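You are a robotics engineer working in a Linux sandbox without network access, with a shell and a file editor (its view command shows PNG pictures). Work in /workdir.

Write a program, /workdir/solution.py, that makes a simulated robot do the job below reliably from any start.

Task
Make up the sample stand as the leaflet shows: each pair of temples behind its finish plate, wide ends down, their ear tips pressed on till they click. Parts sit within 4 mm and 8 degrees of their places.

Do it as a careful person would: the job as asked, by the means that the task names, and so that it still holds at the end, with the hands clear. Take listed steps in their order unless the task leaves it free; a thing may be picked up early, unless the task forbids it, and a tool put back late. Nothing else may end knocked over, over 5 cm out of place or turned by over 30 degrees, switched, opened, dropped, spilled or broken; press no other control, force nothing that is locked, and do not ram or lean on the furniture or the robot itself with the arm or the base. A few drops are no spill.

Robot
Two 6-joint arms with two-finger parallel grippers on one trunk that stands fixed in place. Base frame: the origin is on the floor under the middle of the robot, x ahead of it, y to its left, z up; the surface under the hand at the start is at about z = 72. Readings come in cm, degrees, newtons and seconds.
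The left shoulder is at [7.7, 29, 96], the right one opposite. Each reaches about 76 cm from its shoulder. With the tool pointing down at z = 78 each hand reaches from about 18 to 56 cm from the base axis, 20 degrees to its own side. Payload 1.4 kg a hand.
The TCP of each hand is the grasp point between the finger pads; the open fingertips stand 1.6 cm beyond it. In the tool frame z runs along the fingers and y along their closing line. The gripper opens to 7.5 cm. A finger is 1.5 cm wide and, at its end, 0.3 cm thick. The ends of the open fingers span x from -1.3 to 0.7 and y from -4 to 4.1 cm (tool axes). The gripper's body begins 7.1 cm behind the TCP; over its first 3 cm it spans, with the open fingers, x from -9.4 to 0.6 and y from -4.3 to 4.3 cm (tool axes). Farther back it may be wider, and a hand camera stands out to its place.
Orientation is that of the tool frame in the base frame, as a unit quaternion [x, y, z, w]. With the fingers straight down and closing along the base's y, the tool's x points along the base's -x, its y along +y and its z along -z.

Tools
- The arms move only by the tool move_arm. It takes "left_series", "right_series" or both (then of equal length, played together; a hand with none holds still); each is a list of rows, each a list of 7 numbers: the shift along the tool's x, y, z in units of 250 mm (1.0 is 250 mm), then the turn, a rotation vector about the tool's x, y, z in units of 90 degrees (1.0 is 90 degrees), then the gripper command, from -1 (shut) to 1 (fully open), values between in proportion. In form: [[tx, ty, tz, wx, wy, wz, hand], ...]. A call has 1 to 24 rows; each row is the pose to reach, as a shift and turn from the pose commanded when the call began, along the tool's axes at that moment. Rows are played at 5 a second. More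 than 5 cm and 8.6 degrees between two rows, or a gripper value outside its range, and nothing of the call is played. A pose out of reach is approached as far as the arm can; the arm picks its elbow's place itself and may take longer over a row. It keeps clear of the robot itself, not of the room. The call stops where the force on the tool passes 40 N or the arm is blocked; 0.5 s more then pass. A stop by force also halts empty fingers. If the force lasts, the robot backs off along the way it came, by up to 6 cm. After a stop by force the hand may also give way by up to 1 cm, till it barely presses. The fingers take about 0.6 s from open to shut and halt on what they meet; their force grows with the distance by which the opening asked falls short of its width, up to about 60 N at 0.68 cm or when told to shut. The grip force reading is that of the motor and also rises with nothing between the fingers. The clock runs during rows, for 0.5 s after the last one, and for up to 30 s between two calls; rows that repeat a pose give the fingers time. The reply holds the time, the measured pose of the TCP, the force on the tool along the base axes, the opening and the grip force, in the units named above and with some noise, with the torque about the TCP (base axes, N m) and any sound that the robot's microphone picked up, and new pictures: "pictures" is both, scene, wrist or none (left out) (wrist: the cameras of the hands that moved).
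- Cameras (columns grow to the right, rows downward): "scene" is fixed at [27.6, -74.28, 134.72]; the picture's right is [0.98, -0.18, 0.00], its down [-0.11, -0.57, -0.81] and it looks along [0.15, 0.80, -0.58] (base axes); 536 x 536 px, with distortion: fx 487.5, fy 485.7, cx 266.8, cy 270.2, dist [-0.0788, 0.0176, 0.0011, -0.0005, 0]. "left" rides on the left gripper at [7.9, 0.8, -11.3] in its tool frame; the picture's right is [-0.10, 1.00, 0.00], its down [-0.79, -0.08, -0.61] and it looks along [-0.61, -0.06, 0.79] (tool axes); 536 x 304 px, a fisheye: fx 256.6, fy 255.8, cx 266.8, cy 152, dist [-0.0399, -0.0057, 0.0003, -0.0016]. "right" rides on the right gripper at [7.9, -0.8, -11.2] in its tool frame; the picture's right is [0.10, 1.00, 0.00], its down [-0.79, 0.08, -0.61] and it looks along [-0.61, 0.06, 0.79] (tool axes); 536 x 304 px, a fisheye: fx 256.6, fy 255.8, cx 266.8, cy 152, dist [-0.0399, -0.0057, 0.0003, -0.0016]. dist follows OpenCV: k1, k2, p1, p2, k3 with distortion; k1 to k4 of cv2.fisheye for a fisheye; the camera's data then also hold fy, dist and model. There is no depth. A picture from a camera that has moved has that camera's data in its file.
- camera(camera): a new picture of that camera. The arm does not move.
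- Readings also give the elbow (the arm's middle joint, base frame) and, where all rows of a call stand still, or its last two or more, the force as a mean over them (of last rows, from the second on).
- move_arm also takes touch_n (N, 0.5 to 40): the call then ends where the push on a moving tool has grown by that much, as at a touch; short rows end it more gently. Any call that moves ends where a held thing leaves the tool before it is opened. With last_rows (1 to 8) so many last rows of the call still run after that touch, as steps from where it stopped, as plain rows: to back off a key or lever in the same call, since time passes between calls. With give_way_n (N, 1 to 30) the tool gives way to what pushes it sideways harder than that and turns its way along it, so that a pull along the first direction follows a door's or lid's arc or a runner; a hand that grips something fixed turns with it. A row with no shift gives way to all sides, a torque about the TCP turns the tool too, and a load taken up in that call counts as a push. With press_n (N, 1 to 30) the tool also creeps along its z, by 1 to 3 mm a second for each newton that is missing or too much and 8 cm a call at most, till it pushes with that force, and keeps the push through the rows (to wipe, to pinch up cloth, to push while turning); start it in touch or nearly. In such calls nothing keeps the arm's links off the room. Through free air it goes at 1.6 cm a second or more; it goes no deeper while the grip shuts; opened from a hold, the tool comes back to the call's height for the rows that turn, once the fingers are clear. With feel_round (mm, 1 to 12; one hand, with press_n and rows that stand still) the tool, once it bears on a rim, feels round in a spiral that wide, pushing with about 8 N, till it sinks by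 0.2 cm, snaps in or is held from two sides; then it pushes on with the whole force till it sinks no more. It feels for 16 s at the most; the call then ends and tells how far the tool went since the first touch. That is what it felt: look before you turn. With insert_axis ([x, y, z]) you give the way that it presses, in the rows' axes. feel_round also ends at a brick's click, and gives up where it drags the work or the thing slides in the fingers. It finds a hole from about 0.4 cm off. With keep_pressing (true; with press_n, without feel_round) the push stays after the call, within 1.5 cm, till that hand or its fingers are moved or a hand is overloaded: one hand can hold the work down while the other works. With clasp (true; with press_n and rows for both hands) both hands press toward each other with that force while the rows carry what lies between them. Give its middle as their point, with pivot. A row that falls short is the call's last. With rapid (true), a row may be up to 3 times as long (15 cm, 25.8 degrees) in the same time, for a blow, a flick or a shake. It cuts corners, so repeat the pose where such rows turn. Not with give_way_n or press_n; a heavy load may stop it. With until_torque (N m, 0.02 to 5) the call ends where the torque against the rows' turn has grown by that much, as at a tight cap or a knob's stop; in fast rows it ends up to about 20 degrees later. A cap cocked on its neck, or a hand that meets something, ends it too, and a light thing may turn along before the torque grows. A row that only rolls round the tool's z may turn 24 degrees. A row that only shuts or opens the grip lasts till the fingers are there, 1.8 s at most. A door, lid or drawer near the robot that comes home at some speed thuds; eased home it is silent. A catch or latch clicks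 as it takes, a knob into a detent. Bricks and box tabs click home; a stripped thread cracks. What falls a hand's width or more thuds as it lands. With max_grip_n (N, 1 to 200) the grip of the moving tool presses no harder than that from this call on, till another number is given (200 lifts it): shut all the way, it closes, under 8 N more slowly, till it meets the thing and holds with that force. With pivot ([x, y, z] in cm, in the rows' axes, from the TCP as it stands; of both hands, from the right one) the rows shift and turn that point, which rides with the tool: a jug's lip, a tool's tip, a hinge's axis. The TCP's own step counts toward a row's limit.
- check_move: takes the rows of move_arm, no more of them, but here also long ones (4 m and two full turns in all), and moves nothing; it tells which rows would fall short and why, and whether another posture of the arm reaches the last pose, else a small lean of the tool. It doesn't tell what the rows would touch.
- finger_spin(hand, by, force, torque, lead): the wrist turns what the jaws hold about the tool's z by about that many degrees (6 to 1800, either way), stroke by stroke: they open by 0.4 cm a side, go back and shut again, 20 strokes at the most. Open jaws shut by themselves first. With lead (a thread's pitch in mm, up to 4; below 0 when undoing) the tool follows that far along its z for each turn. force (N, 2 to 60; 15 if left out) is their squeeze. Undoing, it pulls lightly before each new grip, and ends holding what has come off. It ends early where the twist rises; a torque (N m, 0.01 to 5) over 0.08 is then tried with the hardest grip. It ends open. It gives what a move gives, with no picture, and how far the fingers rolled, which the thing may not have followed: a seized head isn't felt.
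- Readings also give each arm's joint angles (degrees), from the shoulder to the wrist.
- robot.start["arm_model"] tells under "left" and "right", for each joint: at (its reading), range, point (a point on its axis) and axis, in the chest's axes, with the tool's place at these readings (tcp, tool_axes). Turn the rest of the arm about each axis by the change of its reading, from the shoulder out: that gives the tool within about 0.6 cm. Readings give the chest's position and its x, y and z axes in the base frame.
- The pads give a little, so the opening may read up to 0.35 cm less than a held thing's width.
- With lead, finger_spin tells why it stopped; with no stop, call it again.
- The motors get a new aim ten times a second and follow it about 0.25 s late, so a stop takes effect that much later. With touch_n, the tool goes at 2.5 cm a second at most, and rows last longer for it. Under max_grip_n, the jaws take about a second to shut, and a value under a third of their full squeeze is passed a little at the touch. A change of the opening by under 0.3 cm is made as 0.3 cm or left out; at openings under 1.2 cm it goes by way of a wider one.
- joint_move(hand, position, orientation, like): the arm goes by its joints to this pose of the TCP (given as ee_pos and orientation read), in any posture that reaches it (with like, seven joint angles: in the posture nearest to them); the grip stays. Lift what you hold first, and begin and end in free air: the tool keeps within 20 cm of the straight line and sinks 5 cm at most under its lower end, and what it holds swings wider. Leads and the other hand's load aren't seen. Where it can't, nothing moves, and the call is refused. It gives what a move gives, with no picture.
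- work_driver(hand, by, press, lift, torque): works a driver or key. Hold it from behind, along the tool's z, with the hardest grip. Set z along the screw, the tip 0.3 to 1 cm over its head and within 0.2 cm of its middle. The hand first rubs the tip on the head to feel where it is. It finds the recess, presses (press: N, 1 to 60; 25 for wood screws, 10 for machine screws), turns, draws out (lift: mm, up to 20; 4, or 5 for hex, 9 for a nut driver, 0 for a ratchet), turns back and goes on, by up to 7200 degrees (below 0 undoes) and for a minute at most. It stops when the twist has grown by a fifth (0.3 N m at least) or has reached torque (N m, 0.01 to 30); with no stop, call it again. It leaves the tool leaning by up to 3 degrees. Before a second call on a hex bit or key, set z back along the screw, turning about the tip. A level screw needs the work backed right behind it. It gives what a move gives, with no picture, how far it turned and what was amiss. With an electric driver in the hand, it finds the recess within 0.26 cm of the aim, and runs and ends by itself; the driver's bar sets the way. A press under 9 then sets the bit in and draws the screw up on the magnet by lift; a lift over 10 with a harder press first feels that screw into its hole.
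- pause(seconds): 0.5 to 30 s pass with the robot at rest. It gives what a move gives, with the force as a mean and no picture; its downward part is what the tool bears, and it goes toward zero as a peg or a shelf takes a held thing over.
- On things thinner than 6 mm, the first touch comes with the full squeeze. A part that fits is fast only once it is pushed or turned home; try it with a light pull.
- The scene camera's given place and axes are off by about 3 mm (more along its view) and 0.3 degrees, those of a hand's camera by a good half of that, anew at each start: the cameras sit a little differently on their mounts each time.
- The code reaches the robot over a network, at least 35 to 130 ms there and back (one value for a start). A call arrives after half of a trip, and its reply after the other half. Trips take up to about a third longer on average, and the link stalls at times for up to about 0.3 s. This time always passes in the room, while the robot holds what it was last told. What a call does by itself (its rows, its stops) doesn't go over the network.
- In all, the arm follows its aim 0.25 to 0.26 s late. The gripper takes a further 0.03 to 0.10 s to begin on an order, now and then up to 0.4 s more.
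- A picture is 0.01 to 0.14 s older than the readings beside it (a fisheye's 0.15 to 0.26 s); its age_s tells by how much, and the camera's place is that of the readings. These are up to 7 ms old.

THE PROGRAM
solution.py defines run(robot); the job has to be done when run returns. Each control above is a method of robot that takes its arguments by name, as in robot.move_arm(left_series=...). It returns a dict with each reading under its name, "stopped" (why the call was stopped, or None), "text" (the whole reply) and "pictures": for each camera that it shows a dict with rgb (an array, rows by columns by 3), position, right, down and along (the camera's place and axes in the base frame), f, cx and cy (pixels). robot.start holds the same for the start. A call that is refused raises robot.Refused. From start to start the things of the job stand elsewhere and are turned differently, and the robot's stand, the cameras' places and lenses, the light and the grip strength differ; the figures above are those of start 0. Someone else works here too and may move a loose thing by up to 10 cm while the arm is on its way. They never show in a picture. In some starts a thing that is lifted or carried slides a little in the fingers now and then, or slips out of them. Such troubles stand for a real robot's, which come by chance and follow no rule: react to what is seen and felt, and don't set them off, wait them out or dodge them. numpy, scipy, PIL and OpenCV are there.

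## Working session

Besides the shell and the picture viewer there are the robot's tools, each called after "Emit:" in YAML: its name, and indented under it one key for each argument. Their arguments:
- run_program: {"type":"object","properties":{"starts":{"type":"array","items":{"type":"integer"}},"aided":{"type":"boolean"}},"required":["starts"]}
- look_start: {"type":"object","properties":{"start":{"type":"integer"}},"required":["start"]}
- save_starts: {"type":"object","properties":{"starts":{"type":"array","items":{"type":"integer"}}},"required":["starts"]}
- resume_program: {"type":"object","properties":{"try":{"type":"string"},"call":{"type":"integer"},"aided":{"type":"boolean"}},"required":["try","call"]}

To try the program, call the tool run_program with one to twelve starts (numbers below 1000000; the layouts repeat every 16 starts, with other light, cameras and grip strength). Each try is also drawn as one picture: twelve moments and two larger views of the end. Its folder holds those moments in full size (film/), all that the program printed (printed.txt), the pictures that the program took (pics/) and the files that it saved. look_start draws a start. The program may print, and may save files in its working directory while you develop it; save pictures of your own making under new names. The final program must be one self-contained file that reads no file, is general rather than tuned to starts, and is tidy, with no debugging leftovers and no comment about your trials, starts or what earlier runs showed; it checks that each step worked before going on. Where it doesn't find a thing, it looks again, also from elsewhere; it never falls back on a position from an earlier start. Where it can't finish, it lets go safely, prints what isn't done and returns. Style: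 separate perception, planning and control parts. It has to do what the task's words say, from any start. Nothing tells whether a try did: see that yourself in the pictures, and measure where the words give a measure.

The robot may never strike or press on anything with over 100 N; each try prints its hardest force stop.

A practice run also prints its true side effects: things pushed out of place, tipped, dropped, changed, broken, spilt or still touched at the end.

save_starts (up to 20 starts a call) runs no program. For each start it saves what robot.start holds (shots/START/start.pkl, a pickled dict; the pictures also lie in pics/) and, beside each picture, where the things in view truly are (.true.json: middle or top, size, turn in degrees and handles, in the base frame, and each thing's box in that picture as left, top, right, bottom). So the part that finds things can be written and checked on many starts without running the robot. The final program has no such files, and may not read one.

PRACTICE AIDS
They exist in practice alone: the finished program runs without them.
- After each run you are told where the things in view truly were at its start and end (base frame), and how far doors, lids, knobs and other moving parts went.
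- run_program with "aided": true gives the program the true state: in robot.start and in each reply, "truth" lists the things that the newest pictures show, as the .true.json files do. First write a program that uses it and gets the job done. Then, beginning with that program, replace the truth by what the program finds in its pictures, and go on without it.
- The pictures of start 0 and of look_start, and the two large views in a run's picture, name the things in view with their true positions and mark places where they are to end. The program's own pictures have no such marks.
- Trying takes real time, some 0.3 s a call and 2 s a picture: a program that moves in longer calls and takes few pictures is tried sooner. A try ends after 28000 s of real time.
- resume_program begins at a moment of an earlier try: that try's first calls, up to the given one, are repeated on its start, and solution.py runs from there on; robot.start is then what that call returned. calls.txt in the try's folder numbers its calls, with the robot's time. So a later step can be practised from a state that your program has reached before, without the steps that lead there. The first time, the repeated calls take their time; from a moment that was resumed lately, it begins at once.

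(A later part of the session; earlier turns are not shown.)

```bash
cd /workdir; cat src/10_geometry.py src/20_vision.py
```

```text
"""Makes up the sample stand: temples, then ear tips, then finish plates.

Lengths are in cm, angles in degrees, poses are 4 x 4 matrices in the base frame.
"""
import functools
import itertools

import cv2
import numpy as np
from scipy.optimize import linear_sum_assignment
from scipy.spatial import ConvexHull
from scipy.spatial.distance import cdist
from scipy.spatial.transform import Rotation

# ======================================================================================
# Geometry and kinematics
# ======================================================================================

X, Y, Z = np.eye(3)
SIDES = ("left", "right")
OTHER = {"left": "right", "right": "left"}
MIRROR = {"left": -1, "right": 1}
JOINT_RANGE = np.array([[-148, 173], [-88, 118], [24, 175], [-88, 88], [2, 178], [-118, 118]], float)
UPPER_ARM = 26.4
FOREARM = np.array([24.5, 0, 6.0])
WRIST_LINK = 7.4
WRIST_TO_TCP = np.array([-4.4, 0, -16.63])
POINTING_DOWN = np.diag([-1.0, 1, -1])


def unit(v):
    return v / (np.linalg.norm(v, axis=-1, keepdims=True) + 1e-12)


def about(axis, degrees):
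    """Rotation matrix about coordinate axis 0, 1 or 2."""
    c, s = np.cos(np.radians(degrees)), np.sin(np.radians(degrees))
    i, j = (axis + 1) % 3, (axis + 2) % 3
    m = np.eye(3)
    m[i, i], m[i, j], m[j, i], m[j, j] = c, -s, s, c
    return m


def turn(vector):
    return cv2.Rodrigues(np.radians(np.asarray(vector, float)))[0]


def turn_of(matrix):
    return Rotation.from_matrix(matrix[:3, :3]).as_rotvec(degrees=True)


def pose(position=(0, 0, 0), rotation=None):
    m = np.eye(4)
    m[:3, 3] = position
    if rotation is not None:
        m[:3, :3] = rotation
    return m


def inverse(m):
    return pose(-m[:3, 3] @ m[:3, :3], m[:3, :3].T)


def apply(m, points):
    return np.asarray(points, float) @ m[:3, :3].T + m[:3, 3]


def raised(m, height):
    return pose(height * Z) @ m


def heading(m):
    return np.degrees(np.arctan2(m[1, 0], m[0, 0]))


def corners(low, high):
    return np.array(list(itertools.product(*zip(low, high))), float)


def shoulder(side):
    return np.array([6, -30.0 * MIRROR[side], 96])


def chain(side, q):
    """The tool's pose, and a point on and the direction of each joint's axis."""
    s = MIRROR[side]
    r1 = about(2, s * q[0])
    r2 = r1 @ about(1, q[1])
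    r3 = r2 @ about(1, q[2] - 90)
    r4 = r3 @ about(1, q[3] - 90)
    r6 = r4 @ about(0, -s * (q[4] - 90)) @ about(2, -s * q[5])
    base = shoulder(side)
    upper = base + 2 * r1[:, 0]
    elbow = upper + UPPER_ARM * r2[:, 2]
    fore = elbow + r3 @ FOREARM
    wrist = fore - WRIST_LINK * r4[:, 2]
    tool = pose(wrist + r6 @ WRIST_TO_TCP, r6 @ POINTING_DOWN)
    axes = [s * Z, r1[:, 1], r1[:, 1], r1[:, 1], -s * r4[:, 0], -s * r6[:, 2]]
    return tool, np.array([base, upper, elbow, fore, wrist, wrist]), np.array(axes)


def forward(side, q):
    return chain(side, q)[0]


def jacobian(side, q, point):
    """Shift (cm) of a point of the tool, and the tool's turn, for a degree at each joint."""
    _, points, axes = chain(side, q)
    return np.vstack([np.radians(np.cross(axes, point - points)).T, axes.T])


def joints_for(side, tool):
    """Joint angles that give this pose of the tool, or None beyond the arm's length."""
    s = MIRROR[side]
    r6 = tool[:3, :3] @ POINTING_DOWN
    wrist = tool[:3, 3] - r6 @ WRIST_TO_TCP - shoulder(side)
    swing = np.degrees(np.arctan2(wrist[1], wrist[0]))
    m = about(2, -swing) @ r6
    lean = np.arctan2(m[0, 2], m[2, 2])
    out = np.hypot(wrist[0], wrist[1]) + WRIST_LINK * np.sin(lean) - 2
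    up = wrist[2] + WRIST_LINK * np.cos(lean)
    fore = np.linalg.norm(FOREARM)
    cosine = (out ** 2 + up ** 2 - UPPER_ARM ** 2 - fore ** 2) / (2 * UPPER_ARM * fore)
    if abs(cosine) > 1:
        return None
    bend = np.arccos(cosine)
    q2 = np.degrees(np.arctan2(out, up) - np.arctan2(fore * np.sin(bend), UPPER_ARM + fore * cosine))
    q3 = np.degrees(bend + np.arctan2(FOREARM[2], FOREARM[0]))
    q5 = 90 + s * np.degrees(np.arcsin(np.clip(m[1, 2], -1, 1)))
    q6 = -s * np.degrees(np.arctan2(m[1, 0], m[1, 1]))
    return np.array([s * swing, q2, q3, np.degrees(lean) - q2 - q3 + 180, q5, q6])


def joint_room(q):
    """Degrees left to the nearest joint limit."""
    return -np.inf if q is None else min((q - JOINT_RANGE[:, 0]).min(), (JOINT_RANGE[:, 1] - q).min())


def gripper_pieces(opening):
    """The gripper as convex pieces (their corners) in the tool frame."""
    pieces = []
    for s in (1, -1):
        def ring(back, z, thickness):
            return [(x, s * (opening / 2 + y), z) for x in (back, 0.6) for y in (0, thickness)]
        rings = [ring(-0.55, 1.6, 0.28), ring(-2.9, -0.7, 0.68), ring(-5.3, -3, 1.56),
                 ring(-9.7, -4.6, 2.2) + ring(-9.7, -6, 2.5)]
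        pieces += [np.array(a + b) for a, b in zip(rings, rings[1:])]
    return pieces + [corners((-10, -4.3, -8.3), (0.6, 4.3, -6)), corners((-7.4, -3, -20), (-1.4, 3, -8.3)),
                     corners((6.4, -2.4, -13.5), (9.6, 2.4, -9.8)), corners((-2, -1.5, -13), (7, 1.5, -11))]

# ======================================================================================
# Perception: pictures, shapes and their edges
# ======================================================================================

CAMERA_MOUNT = {"left": pose((7.90, 0.77, -11.24), turn((-28.46, -31.38, 91.79))),
                "right": pose((7.90, -0.77, -11.22), turn((-30.58, -27.73, 81.12)))}


class Picture:
    """A picture with its lens. Colours are kept as logarithms: brightness, redness and blueness."""

    def __init__(self, name, data):
        self.name = name
        self.rgb = np.asarray(data["rgb"])
        u, _, v = np.linalg.svd(np.column_stack([data["right"], data["down"], data["along"]]))
        self.stated_pose = pose(data["position"], u @ v)
        self.focal = np.array([data["f"], data["fy"]])
        self.centre = np.array([data["cx"], data["cy"]])
        self.distortion = np.array(data["dist"])
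        self.fisheye = data["model"] == "fisheye"
        smooth = cv2.GaussianBlur(self.rgb.astype(np.float32), (0, 0), 0.55)
        red, green, blue = np.moveaxis(np.log(smooth + 18), 2, 0)
        self.colours = np.dstack([np.log(smooth.mean(2) + 18), red - green, blue - green])
        self.grey = np.array([4.6, 0, 0])

    def project(self, points):
        """Pixels of points given in the camera's frame."""
        k = self.distortion
        if self.fisheye:
            radius = np.hypot(points[..., 0], points[..., 1]) + 1e-9
            angle = np.minimum(np.arctan2(radius, points[..., 2]), 1.4)
            plane = points[..., :2] * (angle * np.polyval([*k[::-1], 1], angle ** 2) / radius)[..., None]
        else:
            x, y = np.moveaxis(np.clip(points[..., :2] / np.maximum(points[..., 2:], 1e-3), -2, 2), -1, 0)
            r2 = x * x + y * y
            gain = 1 + r2 * (k[0] + r2 * (k[1] + r2 * k[4]))
            plane = np.stack([x * gain + 2 * k[2] * x * y + k[3] * (r2 + 2 * x * x),
                              y * gain + 2 * k[3] * x * y + k[2] * (r2 + 2 * y * y)], -1)
        return plane * self.focal + self.centre

    def inside(self, pixels, margin=3):
        size = np.array(self.rgb.shape[1::-1])
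        within = ((pixels >= margin) & (pixels <= size - 1 - margin)).all(-1)
        if self.fisheye:
            within &= np.linalg.norm(pixels - self.centre, axis=-1) < 1.01 * self.focal[0] - margin
        return within

    def at(self, pixels):
        """Colours at any array of pixels, relative to the table's grey."""
        flat = np.ascontiguousarray(pixels, np.float32).reshape(len(pixels), -1, 2)
        values = cv2.remap(self.colours, flat, None, cv2.INTER_LINEAR, borderMode=cv2.BORDER_REPLICATE)
        return values.reshape(*pixels.shape[:-1], 3) - self.grey.astype(np.float32)


CREASE, OUTLINE, SHAFT, END = range(4)
EDGE = np.dtype([("point", float, 3), ("along", float, 3), ("outward", float, 3), ("half", float), ("kind", int)])


def edges_of(point, along, outward, half, kind):
    edges = np.zeros(len(point), EDGE)
    edges["point"], edges["along"], edges["outward"] = point, along, outward
    edges["half"], edges["kind"] = half, kind
    return edges


class Solid:
    """A convex piece, for hiding and for clearance."""

    def __init__(self, points):
        hull = ConvexHull(points)
        self.points = hull.points[hull.vertices]
        self.planes = np.unique(hull.equations.round(5), axis=0)

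    def distance(self, points):
        """Never more than the true distance; below zero inside."""
        return (points @ self.planes[:, :3].T + self.planes[:, 3]).max(-1)

    def hides(self, eye, points, margin):
        start = self.planes[:, :3] @ eye + self.planes[:, 3] - margin
        slope = (points - eye) @ self.planes[:, :3].T
        crossing = -start / np.where(np.abs(slope) < 1e-9, 1e-9, slope)
        enters = np.where(slope < 0, crossing, 0).max(1)
        leaves = np.where(slope >= 0, crossing, 1).min(1)
        return np.maximum(enters, 0) < np.minimum(leaves, 1)


class Prism:
    """A y-z outline (counter-clockwise) drawn along x. Its pieces are the corners of each convex part."""

    def __init__(self, outline, length, pieces=None, spacing=0.35, padding=0):
        ring = np.array([(0, y, z) for y, z in outline], float)
        normals = unit(np.cross(np.roll(ring, -1, 0) - ring, X))
        half = X * length / 2
        self.solids = [Solid(np.vstack([ring[piece] - half, ring[piece] + half])) for piece in pieces or [slice(None)]]
        lines, surface = [], []
        for i, (a, b) in enumerate(zip(ring, np.roll(ring, -1, 0))):
            lines += [(a - half, a + half, normals[i - 1], normals[i]),
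                      (a - half, b - half, -X, normals[i]), (a + half, b + half, X, normals[i])]
            rows, columns = (2 + int(span / (2.5 * spacing)) for span in (np.linalg.norm(b - a), length))
            if normals[i, 2] > -0.5:
                surface += [np.linspace(p - half, p + half, columns) for p in np.linspace(a, b, rows)]
        self.spheres = np.pad(np.vstack(surface), ((0, 0), (0, 1)), constant_values=padding)
        rows = []
        for a, b, first, second in lines:
            count = max(1, int(np.linalg.norm(b - a) / spacing))
            rows += [(a + (b - a) * (k + 0.5) / count, unit(b - a), first, second) for k in range(count)]
        self.samples = np.array(rows)

    def edges(self, eye):
        point, along, first, second = np.moveaxis(self.samples, 1, 0)
        sight = unit(eye - point)
        facing = np.column_stack([(sight * first).sum(1), (sight * second).sum(1)])
        kind = np.where(facing.min(1) > 0, CREASE, OUTLINE)
        return edges_of(point, along, first + second, 0, kind)[facing.max(1) > 0]


def block(length, depth, height, spacing=0.35):
    back = depth / 2
    return Prism([(-back, 0), (back, 0), (back, height), (-back, height)], length, spacing=spacing)


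class Rod:
    """A slim part along z, given by rows of height, half width and half thickness."""

    def __init__(self, sections, squareness):
        self.sections = np.array(sections, float)
        angle = np.radians(np.arange(0, 360, 15))
        ring = np.column_stack([np.cos(angle), np.sin(angle)])
        self.ring = np.sign(ring) * np.abs(ring) ** (2 / squareness)
        self.points = np.array([(a * x, b * y, z) for z, a, b in sections for x, y in self.ring])
        self.solids = [Solid(corners(self.points.min(0), self.points.max(0)))]
        z, half = self.sections.T[:2]
        heights = np.linspace(0.2, z[-1] - 0.3, int(z[-1] / 0.5))
        self.spheres = np.column_stack([heights[:, None] * Z, np.interp(heights, z, half)])

    def edges(self, eye):
        z, a, b = self.sections.T
        heights = np.arange(0.3, z[-1] - 0.45, 0.25)
        across = unit(np.cross(Z, eye))
        radii = np.column_stack([np.interp(heights, z, a), np.interp(heights, z, b)])
        half = ((radii * across[:2]) @ self.ring.T).max(1)
        found = [edges_of(heights[:, None] * Z, Z, across, half, SHAFT)]
        for height, way, width in ((0, -Z, half[0]), (z[-1], Z, half[-1])):
            outward = unit(np.cross(np.cross(height * Z - eye, way), height * Z - eye))
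            point = self.points[np.argmax(self.points @ outward)]
            found.append(edges_of([point - (point @ across) * across], across, outward, width, END))
        return np.concatenate(found)


class OpenFingers:
    """The outline of the fully open fingers, as their own camera sees it."""

    solids = []

    def __init__(self):
        inner = [(-0.55, 3.72, 1.6), (-5.3, 4.12, -3)]
        outer = [(0.6, 4.02, 1.6), (0.6, 4.2, 0.3), (0.6, 4.5, -0.9), (0.6, 5.31, -3)]
        found = []
        for side, (line, way) in itertools.product((1, -1), ((inner, -1), (outer, 1))):
            line = np.array(line) * (1, side, 1)
            for a, b in zip(line, line[1:]):
                points = np.linspace(a, b, int(np.linalg.norm(b - a) / 0.25))[1:]
                found.append(edges_of(points, unit(b - a), way * side * Y, 0, OUTLINE))
        self.outline = np.concatenate(found)

    def edges(self, eye):
        return self.outline


# Brightness, redness and blueness against the table's grey, each with its spread.
COLOURS = {
    "grey": ((0.3, 0, 0), (0.6, 0.07, 0.07)),
    "white": ((0.75, 0.02, 0), (0.22, 0.07, 0.07)),
    "tan": ((0.1, 0.14, -0.19), (0.6, 0.06, 0.08)),
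    "gold": ((0, 0.22, -0.56), (0.5, 0.08, 0.17)),
    "nickel": ((0.25, 0.03, 0), (0.5, 0.05, 0.05)),
    "copper": ((-0.1, 0.5, -0.26), (0.5, 0.15, 0.12)),
    "black": ((-0.85, 0.03, 0.04), (0.28, 0.08, 0.08)),
    "brown": ((-0.5, 0.45, -0.22), (0.4, 0.13, 0.1)),
    "blue": ((-0.2, -0.36, 0.6), (0.5, 0.15, 0.16)),
    "green": ((-0.45, -0.6, -0.35), (0.45, 0.2, 0.13)),
    "red": ((-0.15, 1.03, -0.02), (0.45, 0.2, 0.1)),
}


def likeness(colours, name):
    """From 0 to 1: how well colours fit the named one."""
    if name not in COLOURS:
        return np.ones(colours.shape[:-1])
    mean, spread = COLOURS[name]
    return 1 / (1 + (((colours - mean) / spread) ** 2).sum(-1) ** 2 / 25)


PROFILE_STEP = 0.5
CANDIDATES = 4


def edge_candidates(picture, pixels, normals, half, kind, colour, reach):
    """Searches along each normal. Gives the shifts (pixels) of the likeliest edges and their worth."""
    pad = 14
    shifts = np.arange(-np.ceil(reach.max()) - pad, np.ceil(reach.max()) + pad + 0.1, PROFILE_STEP)
    tangents = normals[:, ::-1] * (1, -1)
    line = pixels[:, None] + shifts[:, None] * normals[:, None]

    def beside(distance):
        return picture.at(line + (distance * tangents)[:, None])

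    def moved(values, distance):
        steps = np.round(np.broadcast_to(distance, len(values)) / PROFILE_STEP).astype(int)
        index = np.clip(np.arange(len(shifts)) + steps[:, None], 0, len(shifts) - 1)
        return values[np.arange(len(values))[:, None], index]

    smear = np.where(kind == END, 0.3 * half, 1.2)[:, None]
    profile = (beside(-smear) + beside(0 * smear) + beside(smear)) / 3
    change = moved(profile, -1) - moved(profile, 1)
    strength = np.linalg.norm(change, axis=2)
    alike = likeness(profile, colour)
    if (kind >= SHAFT).any():
        width = np.maximum(half, 1.2)
        rising, falling = -moved(change, -width), moved(change, width)
        sides = np.sqrt(moved(strength, -width) * moved(strength, width))
        closed = (unit(rising) * unit(falling)).sum(2)
        flanks = np.stack([profile - beside(way * (half + 2.5)[:, None]) for way in (1, -1)])
        ridge = np.linalg.norm(flanks, axis=3).min(0)
        within, beyond = (sum(moved(ridge, way * d) for d in (1.5, 3, 4.5)) / 3 for way in (-1, 1))
        shaft = (kind == SHAFT)[:, None]
        trust = np.where(shaft, alike * np.clip(1.2 + closed, 0.2, 1),
                         moved(alike, -2.5) * np.clip(1.3 - 1.3 * beyond / (within + 1e-3), 0, 1))
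        strength = np.where(shaft, sides, strength)
    else:
        trust = np.maximum(moved(alike, -2), moved(alike, -1.5))
        if colour == "grey":
            differs = np.where(change[..., 0] > 0, 1, 0.5) * (0.3 + 0.7 * moved(alike, 2))
        else:
            differs = np.where(moved(alike, 2.5) <= trust, 1, 0.4)
        trust = trust * np.where((kind == OUTLINE)[:, None], differs, 0.7)
    before, after = moved(strength, -PROFILE_STEP), moved(strength, PROFILE_STEP)
    peak = (strength >= before) & (strength > after) & (np.abs(shifts) <= reach[:, None])
    worth = peak * trust * strength ** 2 / (strength ** 2 + 0.06 ** 2)
    exact = shifts + PROFILE_STEP * np.clip((before - after) / (2 * (before - 2 * strength + after) - 1e-9), -1, 1)
    best = np.argsort(-worth, axis=1)[:, :CANDIDATES]
    return np.take_along_axis(exact, best, 1), np.take_along_axis(worth, best, 1)


def best_shift(model, shifts, worth, noise, random):
    """Finds z, a priori standard normal, for which model @ z meets the most candidates.

    Gives z and the weight that each edge has in it.
    """
    def votes(z, blur):
        gaps = shifts - (z @ model.T)[..., None]
        return worth * np.exp(-0.5 * (gaps / blur) ** 2)

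    def score(z, blur):
        return (votes(z, blur).max(-1) / noise ** 2).sum(-1) - 0.5 * (z ** 2).sum(-1)

    size = model.shape[1]
    spread = np.sqrt((model ** 2).sum(1).mean())
    blurs = np.geomspace(max(0.3 * spread, 1.2), 0.6, 7)
    starts = np.zeros((1, size))
    if spread > 1:
        trials = 1.3 * random.standard_normal((int(min(1500, 150 * spread)), size))
        scores = np.concatenate([score(batch, blurs[0]) for batch in np.array_split(trials, 10)])
        starts = np.vstack([starts, trials[np.argsort(-scores)[:12]]])
    z = starts
    for blur in np.repeat(blurs, 2):
        vote = votes(z, blur)
        total = vote.sum(-1) + 1e-12
        weight = total / (total + 0.25) / noise ** 2 / max(1, blur) ** 2
        aim = (vote * shifts).sum(-1) / total
        normal = np.eye(size) + (model.T * weight[:, None]) @ model
        z = np.linalg.solve(normal, ((weight * aim) @ model)[..., None])[..., 0]
    best = np.argmax(score(z, 0.8))
    return z[best], weight[best], votes(z[best], 0.8).max(-1)
```

```bash
cd /workdir; cat src/22_belief.py src/24_world.py
```

```text
# ======================================================================================
# Perception: where things are, and how sure that is
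# ======================================================================================

def twists_at(place):
    """For a shift along and a turn about each axis of a pose: the shift of the base origin and the turn (radians)."""
    axes = place[:3, :3].T
    spins = np.radians(axes)
    return np.block([[axes, np.zeros((3, 3))], [np.cross(place[:3, 3], spins), spins]])


class Frame:
    """A pose relative to a parent, with six numbers in the belief for its error."""

    def __init__(self, belief, local, parent=None, shape=None, colour=None):
        self.local, self.parent, self.shape, self.colour = local, parent, shape, colour
        self.index = slice(6 * len(belief.frames), 6 * len(belief.frames) + 6)
        belief.frames.append(self)
        belief.covariance = np.pad(belief.covariance, (0, 6))

    @property
    def world(self):
        return self.local if self.parent is None else self.parent.world @ self.local

    def correct(self, error):
        self.local = self.local @ pose(error[:3], turn(error[3:]))

    def twists(self):
        return twists_at(self.world)

    def lineage(self):
        return [self] + (self.parent.lineage() if self.parent else [])


class ToolFrame(Frame):
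    """A hand's true pose: its reading, corrected by an offset at each joint."""

    def __init__(self, belief, side, base):
        super().__init__(belief, np.eye(4), base)
        self.side, self.offsets, self.joints, self.opening = side, np.zeros(6), np.zeros(6), 7.5

    def correct(self, error):
        self.offsets = self.offsets + error
        self.local = forward(self.side, self.joints + self.offsets)

    def twists(self):
        _, points, axes = chain(self.side, self.joints + self.offsets)
        spins = np.radians(axes)
        return np.hstack([np.cross(apply(self.parent.world, points), spins), spins])


class Support:
    """How well a picture bears out a frame's edges, from 0 to 1."""

    def __init__(self, view, votes):
        self.count, self.mean = len(votes), votes.mean()
        groups = [votes[view["lengthwise"] == way] for way in (True, False)]
        self.weakest = min([group.mean() for group in groups if len(group) >= 20], default=self.mean)


class Belief:
    """All frames and the covariance of their errors, improved by fitting edges in pictures."""

    def __init__(self):
        self.frames = []
        self.covariance = np.zeros((0, 0))
        self.random = np.random.default_rng(0)

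    def doubt(self, frame, spread):
        self.covariance[frame.index, frame.index] += np.diag(np.square(spread))

    def doubt_about(self, frame, place, spread):
        """Allows for shifts along and turns about the axes of another pose."""
        model = np.linalg.solve(twists_at(frame.world).T, twists_at(place).T) * spread
        self.covariance[frame.index, frame.index] += model @ model.T

    def forget(self, frame, spread):
        self.covariance[frame.index, :] = self.covariance[:, frame.index] = 0
        self.doubt(frame, spread)

    def correct(self, error):
        for frame in self.frames:
            frame.correct(error[frame.index])

    def snapshot(self):
        return self.covariance.copy(), [dict(vars(frame)) for frame in self.frames]

    def restore(self, snapshot):
        self.covariance = snapshot[0].copy()
        for frame, state in zip(self.frames, snapshot[1]):
            vars(frame).update(state)

    def relative_twists(self, frame, reference):
        """How every error moves a frame against another one."""
        twists = np.zeros((len(self.covariance), 6))
        for sign, start in ((1, frame), (-1, reference)):
            for link in start.lineage() if start else []:
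                twists[link.index] += sign * link.twists()
        return twists

    def sensitivity(self, frame, reference, points, directions):
        """How every error moves points of a frame along directions, against the reference."""
        return np.hstack([directions, np.cross(points, directions)]) @ self.relative_twists(frame, reference).T

    def observe(self, model, gaps, noise):
        """Takes in plain measurements: model @ error = gaps."""
        shared = self.covariance @ model.T
        gain = shared @ np.linalg.inv(model @ shared + np.diag(np.broadcast_to(noise, len(gaps)) ** 2))
        self.covariance -= gain @ shared.T
        self.correct(gain @ gaps)

    def reparent(self, frame, parent):
        """Keeps a frame where it is, but has it ride on another one from now on."""
        change = np.eye(len(self.covariance))
        change[frame.index] = np.linalg.solve(frame.twists().T, self.relative_twists(frame, parent).T)
        self.covariance = change @ self.covariance @ change.T
        frame.local, frame.parent = inverse(parent.world) @ frame.world, parent

    def visible_edges(self, picture, camera, frame, screens):
        """A frame's edges in view: their pixels, normals, half widths, kinds and sensitivities."""
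        eye, world = camera.world, frame.world
        edges = frame.shape.edges(apply(inverse(world), eye[:3, 3]))
        points = apply(world, edges["point"])
        shown = picture.inside(picture.project(apply(inverse(eye), points)), 5)
        for owner, place, solids, margin in screens:
            if shown.any() and not (owner is frame and isinstance(frame.shape, Rod)):
                local = apply(inverse(place), np.vstack([eye[:3, 3], points[shown]]))
                near = -0.02 if owner in (frame, frame.parent) else margin
                shown[shown] = ~np.any([solid.hides(local[0], local[1:], near) for solid in solids], 0)
        edges, points = edges[shown], points[shown]
        nudged = picture.project(apply(inverse(eye), points + 0.01 * np.vstack([np.zeros(3), np.eye(3)])[:, None]))
        pixels, slopes = nudged[0], np.moveaxis(nudged[1:] - nudged[0], 0, 2) / 0.01
        along, outward = (np.einsum("nij,nj->ni", slopes, edges[key] @ world[:3, :3].T) for key in ("along", "outward"))
        normals = unit(along[:, ::-1] * (1, -1))
        across = (normals * outward).sum(1)
        normals *= np.where(across < 0, -1, 1)[:, None]
        half = edges["half"] * np.where(edges["kind"] == END, np.linalg.norm(along, axis=1), np.abs(across))
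        model = self.sensitivity(frame, camera, points, np.einsum("ni,nij->nj", normals, slopes))
        density = np.clip(np.linalg.norm(along, axis=1) * 0.3 / 4, 0.02, 1)
        noise = np.where(edges["kind"] == END, 0.45, 0.9 / np.sqrt(density))
        return dict(pixels=pixels, normals=normals, half=half, kind=edges["kind"], model=model, noise=noise,
                    lengthwise=np.abs(edges["along"][:, 0]) > 0.7)

    def match(self, picture, camera, frames, screens, widest):
        """One round of edge search. Gives the error found, what it takes off the covariance, and the support."""
        views = [(frame, self.visible_edges(picture, camera, frame, screens)) for frame in frames]
        views = [(frame, view) for frame, view in views if len(view["kind"]) >= 4]
        if not views:
            return 0 * self.covariance[0], 0, {}
        values, vectors = np.linalg.eigh(self.covariance)
        root = vectors * np.sqrt(np.maximum(values, 0))
        found = []
        for frame, view in views:
            reach = np.clip(2 + 3.5 * np.linalg.norm(view["model"] @ root, axis=1), 2.5, widest)
            found.append(edge_candidates(picture, view["pixels"], view["normals"], view["half"], view["kind"],
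                                         frame.colour, reach))
        model, noise = (np.concatenate([view[key] for _, view in views]) for key in ("model", "noise"))
        shifts, worth = (np.vstack(column) for column in zip(*found))
        model = model @ root
        values, vectors = np.linalg.eigh(model.T @ model)
        basis = vectors[:, values > min(0.02, values[-1] / 2)][:, -24:]
        model, root = model @ basis, root @ basis
        z, weight, support = best_shift(model, shifts, worth, noise, self.random)
        identity = np.eye(len(z))
        gained = root @ (identity - np.linalg.inv(identity + (model.T * weight) @ model)) @ root.T
        parts = np.split(support, np.cumsum([len(view["kind"]) for _, view in views])[:-1])
        return root @ z, gained, {frame: Support(view, part) for (frame, view), part in zip(views, parts)}

# ======================================================================================
# Perception: the things of the job
# ======================================================================================

TABLE = 72.0
FINISHES = ("gold", "nickel", "copper", "black")
TIP_FOR = dict(zip(FINISHES, ("brown", "blue", "green", "red")))
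COLUMN = dict(zip(FINISHES, (-10.8, -3.6, 3.6, 10.8)))
ROW = 2.6
LOWER_TIER, UPPER_TIER = 2.8, 3.8
STAND_SIZE = (29.2, 10.4)
STAND_SHAPE = Prism([(-5.2, 0), (5.2, 0), (5.2, UPPER_TIER), (0, UPPER_TIER), (0, LOWER_TIER), (-5.2, LOWER_TIER)],
                    29.2, [[0, 1, 4, 5], [1, 2, 3, 4]])
LEAFLET_SHAPE = Prism([(0, 0), (15, 0), (15, 25.8)], 42.4, spacing=0.8, padding=1.2)
RACK_FLOOR = 1.2
TIP_DEPTH = 2.45
EIGHT_HOLES = list(itertools.product((-4.8, -1.6, 1.6, 4.8), (-2, 2)))


class Kind:
    """One kind of part and its rack. A part's frame is at the middle of its lower end."""

    def __init__(self, name, shape, size, colours, rack, holes, play):
        self.name, self.shape, self.colours, self.holes, self.play = name, shape, colours, holes, play
        self.width, self.thickness, self.length = size
        self.rack_size = rack


TEMPLE = Kind("temple", Rod([(0, 0.3, 0.1), (6.2, 0.27, 0.1), (7.3, 0.19, 0.1), (10.2, 0.18, 0.1), (10.4, 0.07, 0.05)], 5),
              (0.6, 0.2, 10.4), 2 * FINISHES, (13.35, 8.05, 3.1), EIGHT_HOLES, (0.03, 0.03, 0.01, 1.5, 1.5, 2))
TIP = Kind("ear tip", Rod([(0, 0.37, 0.27), (2.4, 0.39, 0.28), (4.2, 0.5, 0.35), (4.8, 0.49, 0.35), (5.3, 0.35, 0.25),
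                           (5.55, 0.12, 0.09)], 2.5),
           (1.0, 0.7, 5.6), 2 * tuple(TIP_FOR.values()), (13.4, 8.05, 2.45), EIGHT_HOLES, (0.02, 0.02, 0.01, 0.5, 0.5, 1))
PLATE = Kind("plate", block(4, 0.3, 3.2, 0.25), (4.0, 0.3, 3.2), FINISHES, (12.5, 8.05, 1.85),
             list(itertools.product((-2.7, 2.7), (-2, 2))), (0.02, 0.02, 0.01, 0.7, 0.1, 0.4))
KINDS = (TEMPLE, TIP, PLATE)


class Fixture(Frame):
    """A thing that stands on the table: the stand, a rack or the leaflet."""

    def __init__(self, belief, name, shape, colour, kind=None):
        super().__init__(belief, np.eye(4), None, shape, colour)
        self.name, self.kind, self.found = name, kind, False

    def __str__(self):
        return self.name


class Seat:
    """A place for a part: its pose when home, how far that lies below the mouth, and the colour that belongs there."""

    def __init__(self, kind, frame, position, depth, colour=None):
        self.kind, self.frame, self.local, self.depth, self.colour = kind, frame, pose(position), depth, colour

    @property
    def world(self):
        return self.frame.world @ self.local

    @property
    def fixture(self):
        return self.frame.lineage()[-1]


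class Part(Frame):
    def __init__(self, belief, seat):
        super().__init__(belief, seat.local, seat.frame, seat.kind.shape)
        self.kind, self.seat = seat.kind, seat
        belief.doubt(self, self.kind.play)

    @property
    def found(self):
        return all(link.found for link in self.lineage() if isinstance(link, Fixture))

    def __str__(self):
        return f"{self.colour} {self.kind.name}"


@functools.cache
def solids_at(tenths):
    return [Solid(piece) for piece in gripper_pieces(tenths / 10)]


def gripper_solids(opening):
    return solids_at(round(10 * opening))


class World:
    """What is known of the arms, the stand, the racks and the parts."""

    def __init__(self):
        self.belief = belief = Belief()
        self.tools, self.cameras, self.greys, self.seen_from = {}, {}, {}, {}
        for side in SIDES:
            tool = self.tools[side] = ToolFrame(belief, side, Frame(belief, np.eye(4)))
            tool.shape = OpenFingers()
            self.cameras[side] = Frame(belief, CAMERA_MOUNT[side], tool)
            belief.doubt(tool.parent, (2, 0.7, 1, 0, 0, 0))
            belief.doubt(tool, (0.8, 1.3, 1.3, 3.5, 1.5, 2.3))
            belief.doubt(self.cameras[side], [0.16] * 6)
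        for tool in self.tools.values():
            self.read_joints(tool.side, np.array([5, 25, 85, 70, 90, 0.0]))
            tcp = np.tile(tool.world[:3, 3], (3, 1))
            belief.observe(belief.sensitivity(tool, None, tcp, np.eye(3)), np.zeros(3), 0.6)
        self.stand = Fixture(belief, "stand", STAND_SHAPE, "tan")
        self.leaflet = Fixture(belief, "leaflet", LEAFLET_SHAPE, "white")
        self.racks = {kind: Fixture(belief, kind.name + " rack", block(*kind.rack_size), "grey", kind) for kind in KINDS}
        self.fixtures = [self.stand, *self.racks.values(), self.leaflet]
        self.seats = [Seat(kind, rack, (x, y, RACK_FLOOR), kind.rack_size[2] - RACK_FLOOR)
                      for kind, rack in self.racks.items() for x, y in kind.holes]
        self.parts = [Part(belief, seat) for seat in self.seats]
        for finish, x in COLUMN.items():
            self.seats += [Seat(TEMPLE, self.stand, (x + offset, ROW, 2.0), UPPER_TIER - 2.0, finish) for offset in (-1.6, 1.6)]
            self.seats.append(Seat(PLATE, self.stand, (x, -ROW, 2.0), LOWER_TIER - 2.0, finish))

    @property
    def things(self):
        """The fixtures and parts whose places are known."""
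        return [thing for thing in self.fixtures + self.parts if thing.found]

    def part_in(self, seat):
        return next((part for part in self.parts if part.seat is seat), None)

    def contents(self, fixture):
        return [part for part in self.parts if fixture in part.lineage()]

    def read_joints(self, side, joints):
        self.tools[side].joints = joints
        self.tools[side].correct(np.zeros(6))

    def joints_to(self, side, place):
        """The joint readings at which the tool truly has this pose, or None."""
        tool = self.tools[side]
        joints = joints_for(side, inverse(tool.parent.world) @ place)
        return None if joints is None else joints - tool.offsets

    def tool_at(self, side, joints):
        tool = self.tools[side]
        return tool.parent.world @ forward(side, joints + tool.offsets)

    def screens(self, camera):
        """Everything that can hide an edge: owner, pose, solids and margin."""
        screens = [(thing, thing.world, thing.shape.solids, 0.08) for thing in self.things]
        for side, tool in self.tools.items():
            own = side == camera
            screens.append((tool, tool.world, gripper_solids(tool.opening)[:9 if own else None], 0.12 if own else 0.4))
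        return screens

    def pixels(self, picture, points):
        return picture.project(apply(inverse(self.cameras[picture.name].world), points))

    def in_sight(self, picture, points, margin, but=()):
        """Which points the picture shows, if anything but the given owners can hide them."""
        shown = picture.inside(self.pixels(picture, points))
        for owner, place, solids, _ in self.screens(picture.name):
            if owner not in but:
                local = apply(inverse(place), np.vstack([self.cameras[picture.name].world[:3, 3], points[shown]]))
                shown[shown] = ~np.any([solid.hides(local[0], local[1:], margin) for solid in solids], 0)
        return shown

    def colours_at(self, picture, points):
        return picture.at(self.pixels(picture, points)[:, None])[:, 0] if len(points) else np.zeros((0, 3))

    def balance(self, picture):
        """Takes the table's grey as the measure of the picture's colours."""
        points = np.array(list(itertools.product(np.arange(32, 72, 1.5), np.arange(-30, 33, 1.5), [TABLE])))
        picture.grey = self.greys.get(picture.name, picture.grey)
        colours = self.colours_at(picture, points[self.in_sight(picture, points, 0.4)])
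        greyish = colours[(np.abs(colours) < (0.5, 0.12, 0.12)).all(1)]
        if len(greyish) > 15:
            picture.grey = self.greys[picture.name] = picture.grey + np.median(greyish, 0)

    def receive(self, side, data):
        """Makes a picture ready for fitting, and allows for the arm's travel since its last one."""
        picture, tool = Picture(side, data), self.tools[side]
        joints = joints_for(side, picture.stated_pose @ inverse(CAMERA_MOUNT[side]))
        travel = np.abs(joints - self.seen_from.get(side, joints)).max()
        self.seen_from[side] = joints
        self.read_joints(side, joints)
        self.belief.doubt(tool, [min(0.07 + 0.008 * travel, 0.3)] * 6)
        self.belief.doubt(tool.parent, [min(0.015 + 0.003 * travel, 0.12)] * 3 + [0] * 3)
        for fixture in self.fixtures:
            self.belief.doubt(fixture, (0.015, 0.015, 0, 0, 0, 0.04))
        self.balance(picture)
        return picture

    def fit(self, picture, frames, widths=(22, 5), screens=None):
        """Fits frames to a picture. Gives the support for each one in view."""
        gained, support = 0, {}
        for widest in widths:
            error, gained, support = self.belief.match(picture, self.cameras[picture.name], frames,
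                                                       self.screens(picture.name) if screens is None else screens, widest)
            self.belief.correct(error)
        self.belief.covariance -= gained
        return support

    def calibrate_mount(self, picture):
        """Finds how the camera sits on its hand from the open fingers."""
        self.fit(picture, [self.tools[picture.name]], (12, 3), [])

    def landmarks(self):
        """The stand, the racks, and the parts that stand in them without much play."""
        return [thing for thing in self.things if thing is not self.leaflet and thing.colour
                and (thing in self.fixtures or thing.kind is not TEMPLE and thing.parent in self.fixtures)]
```

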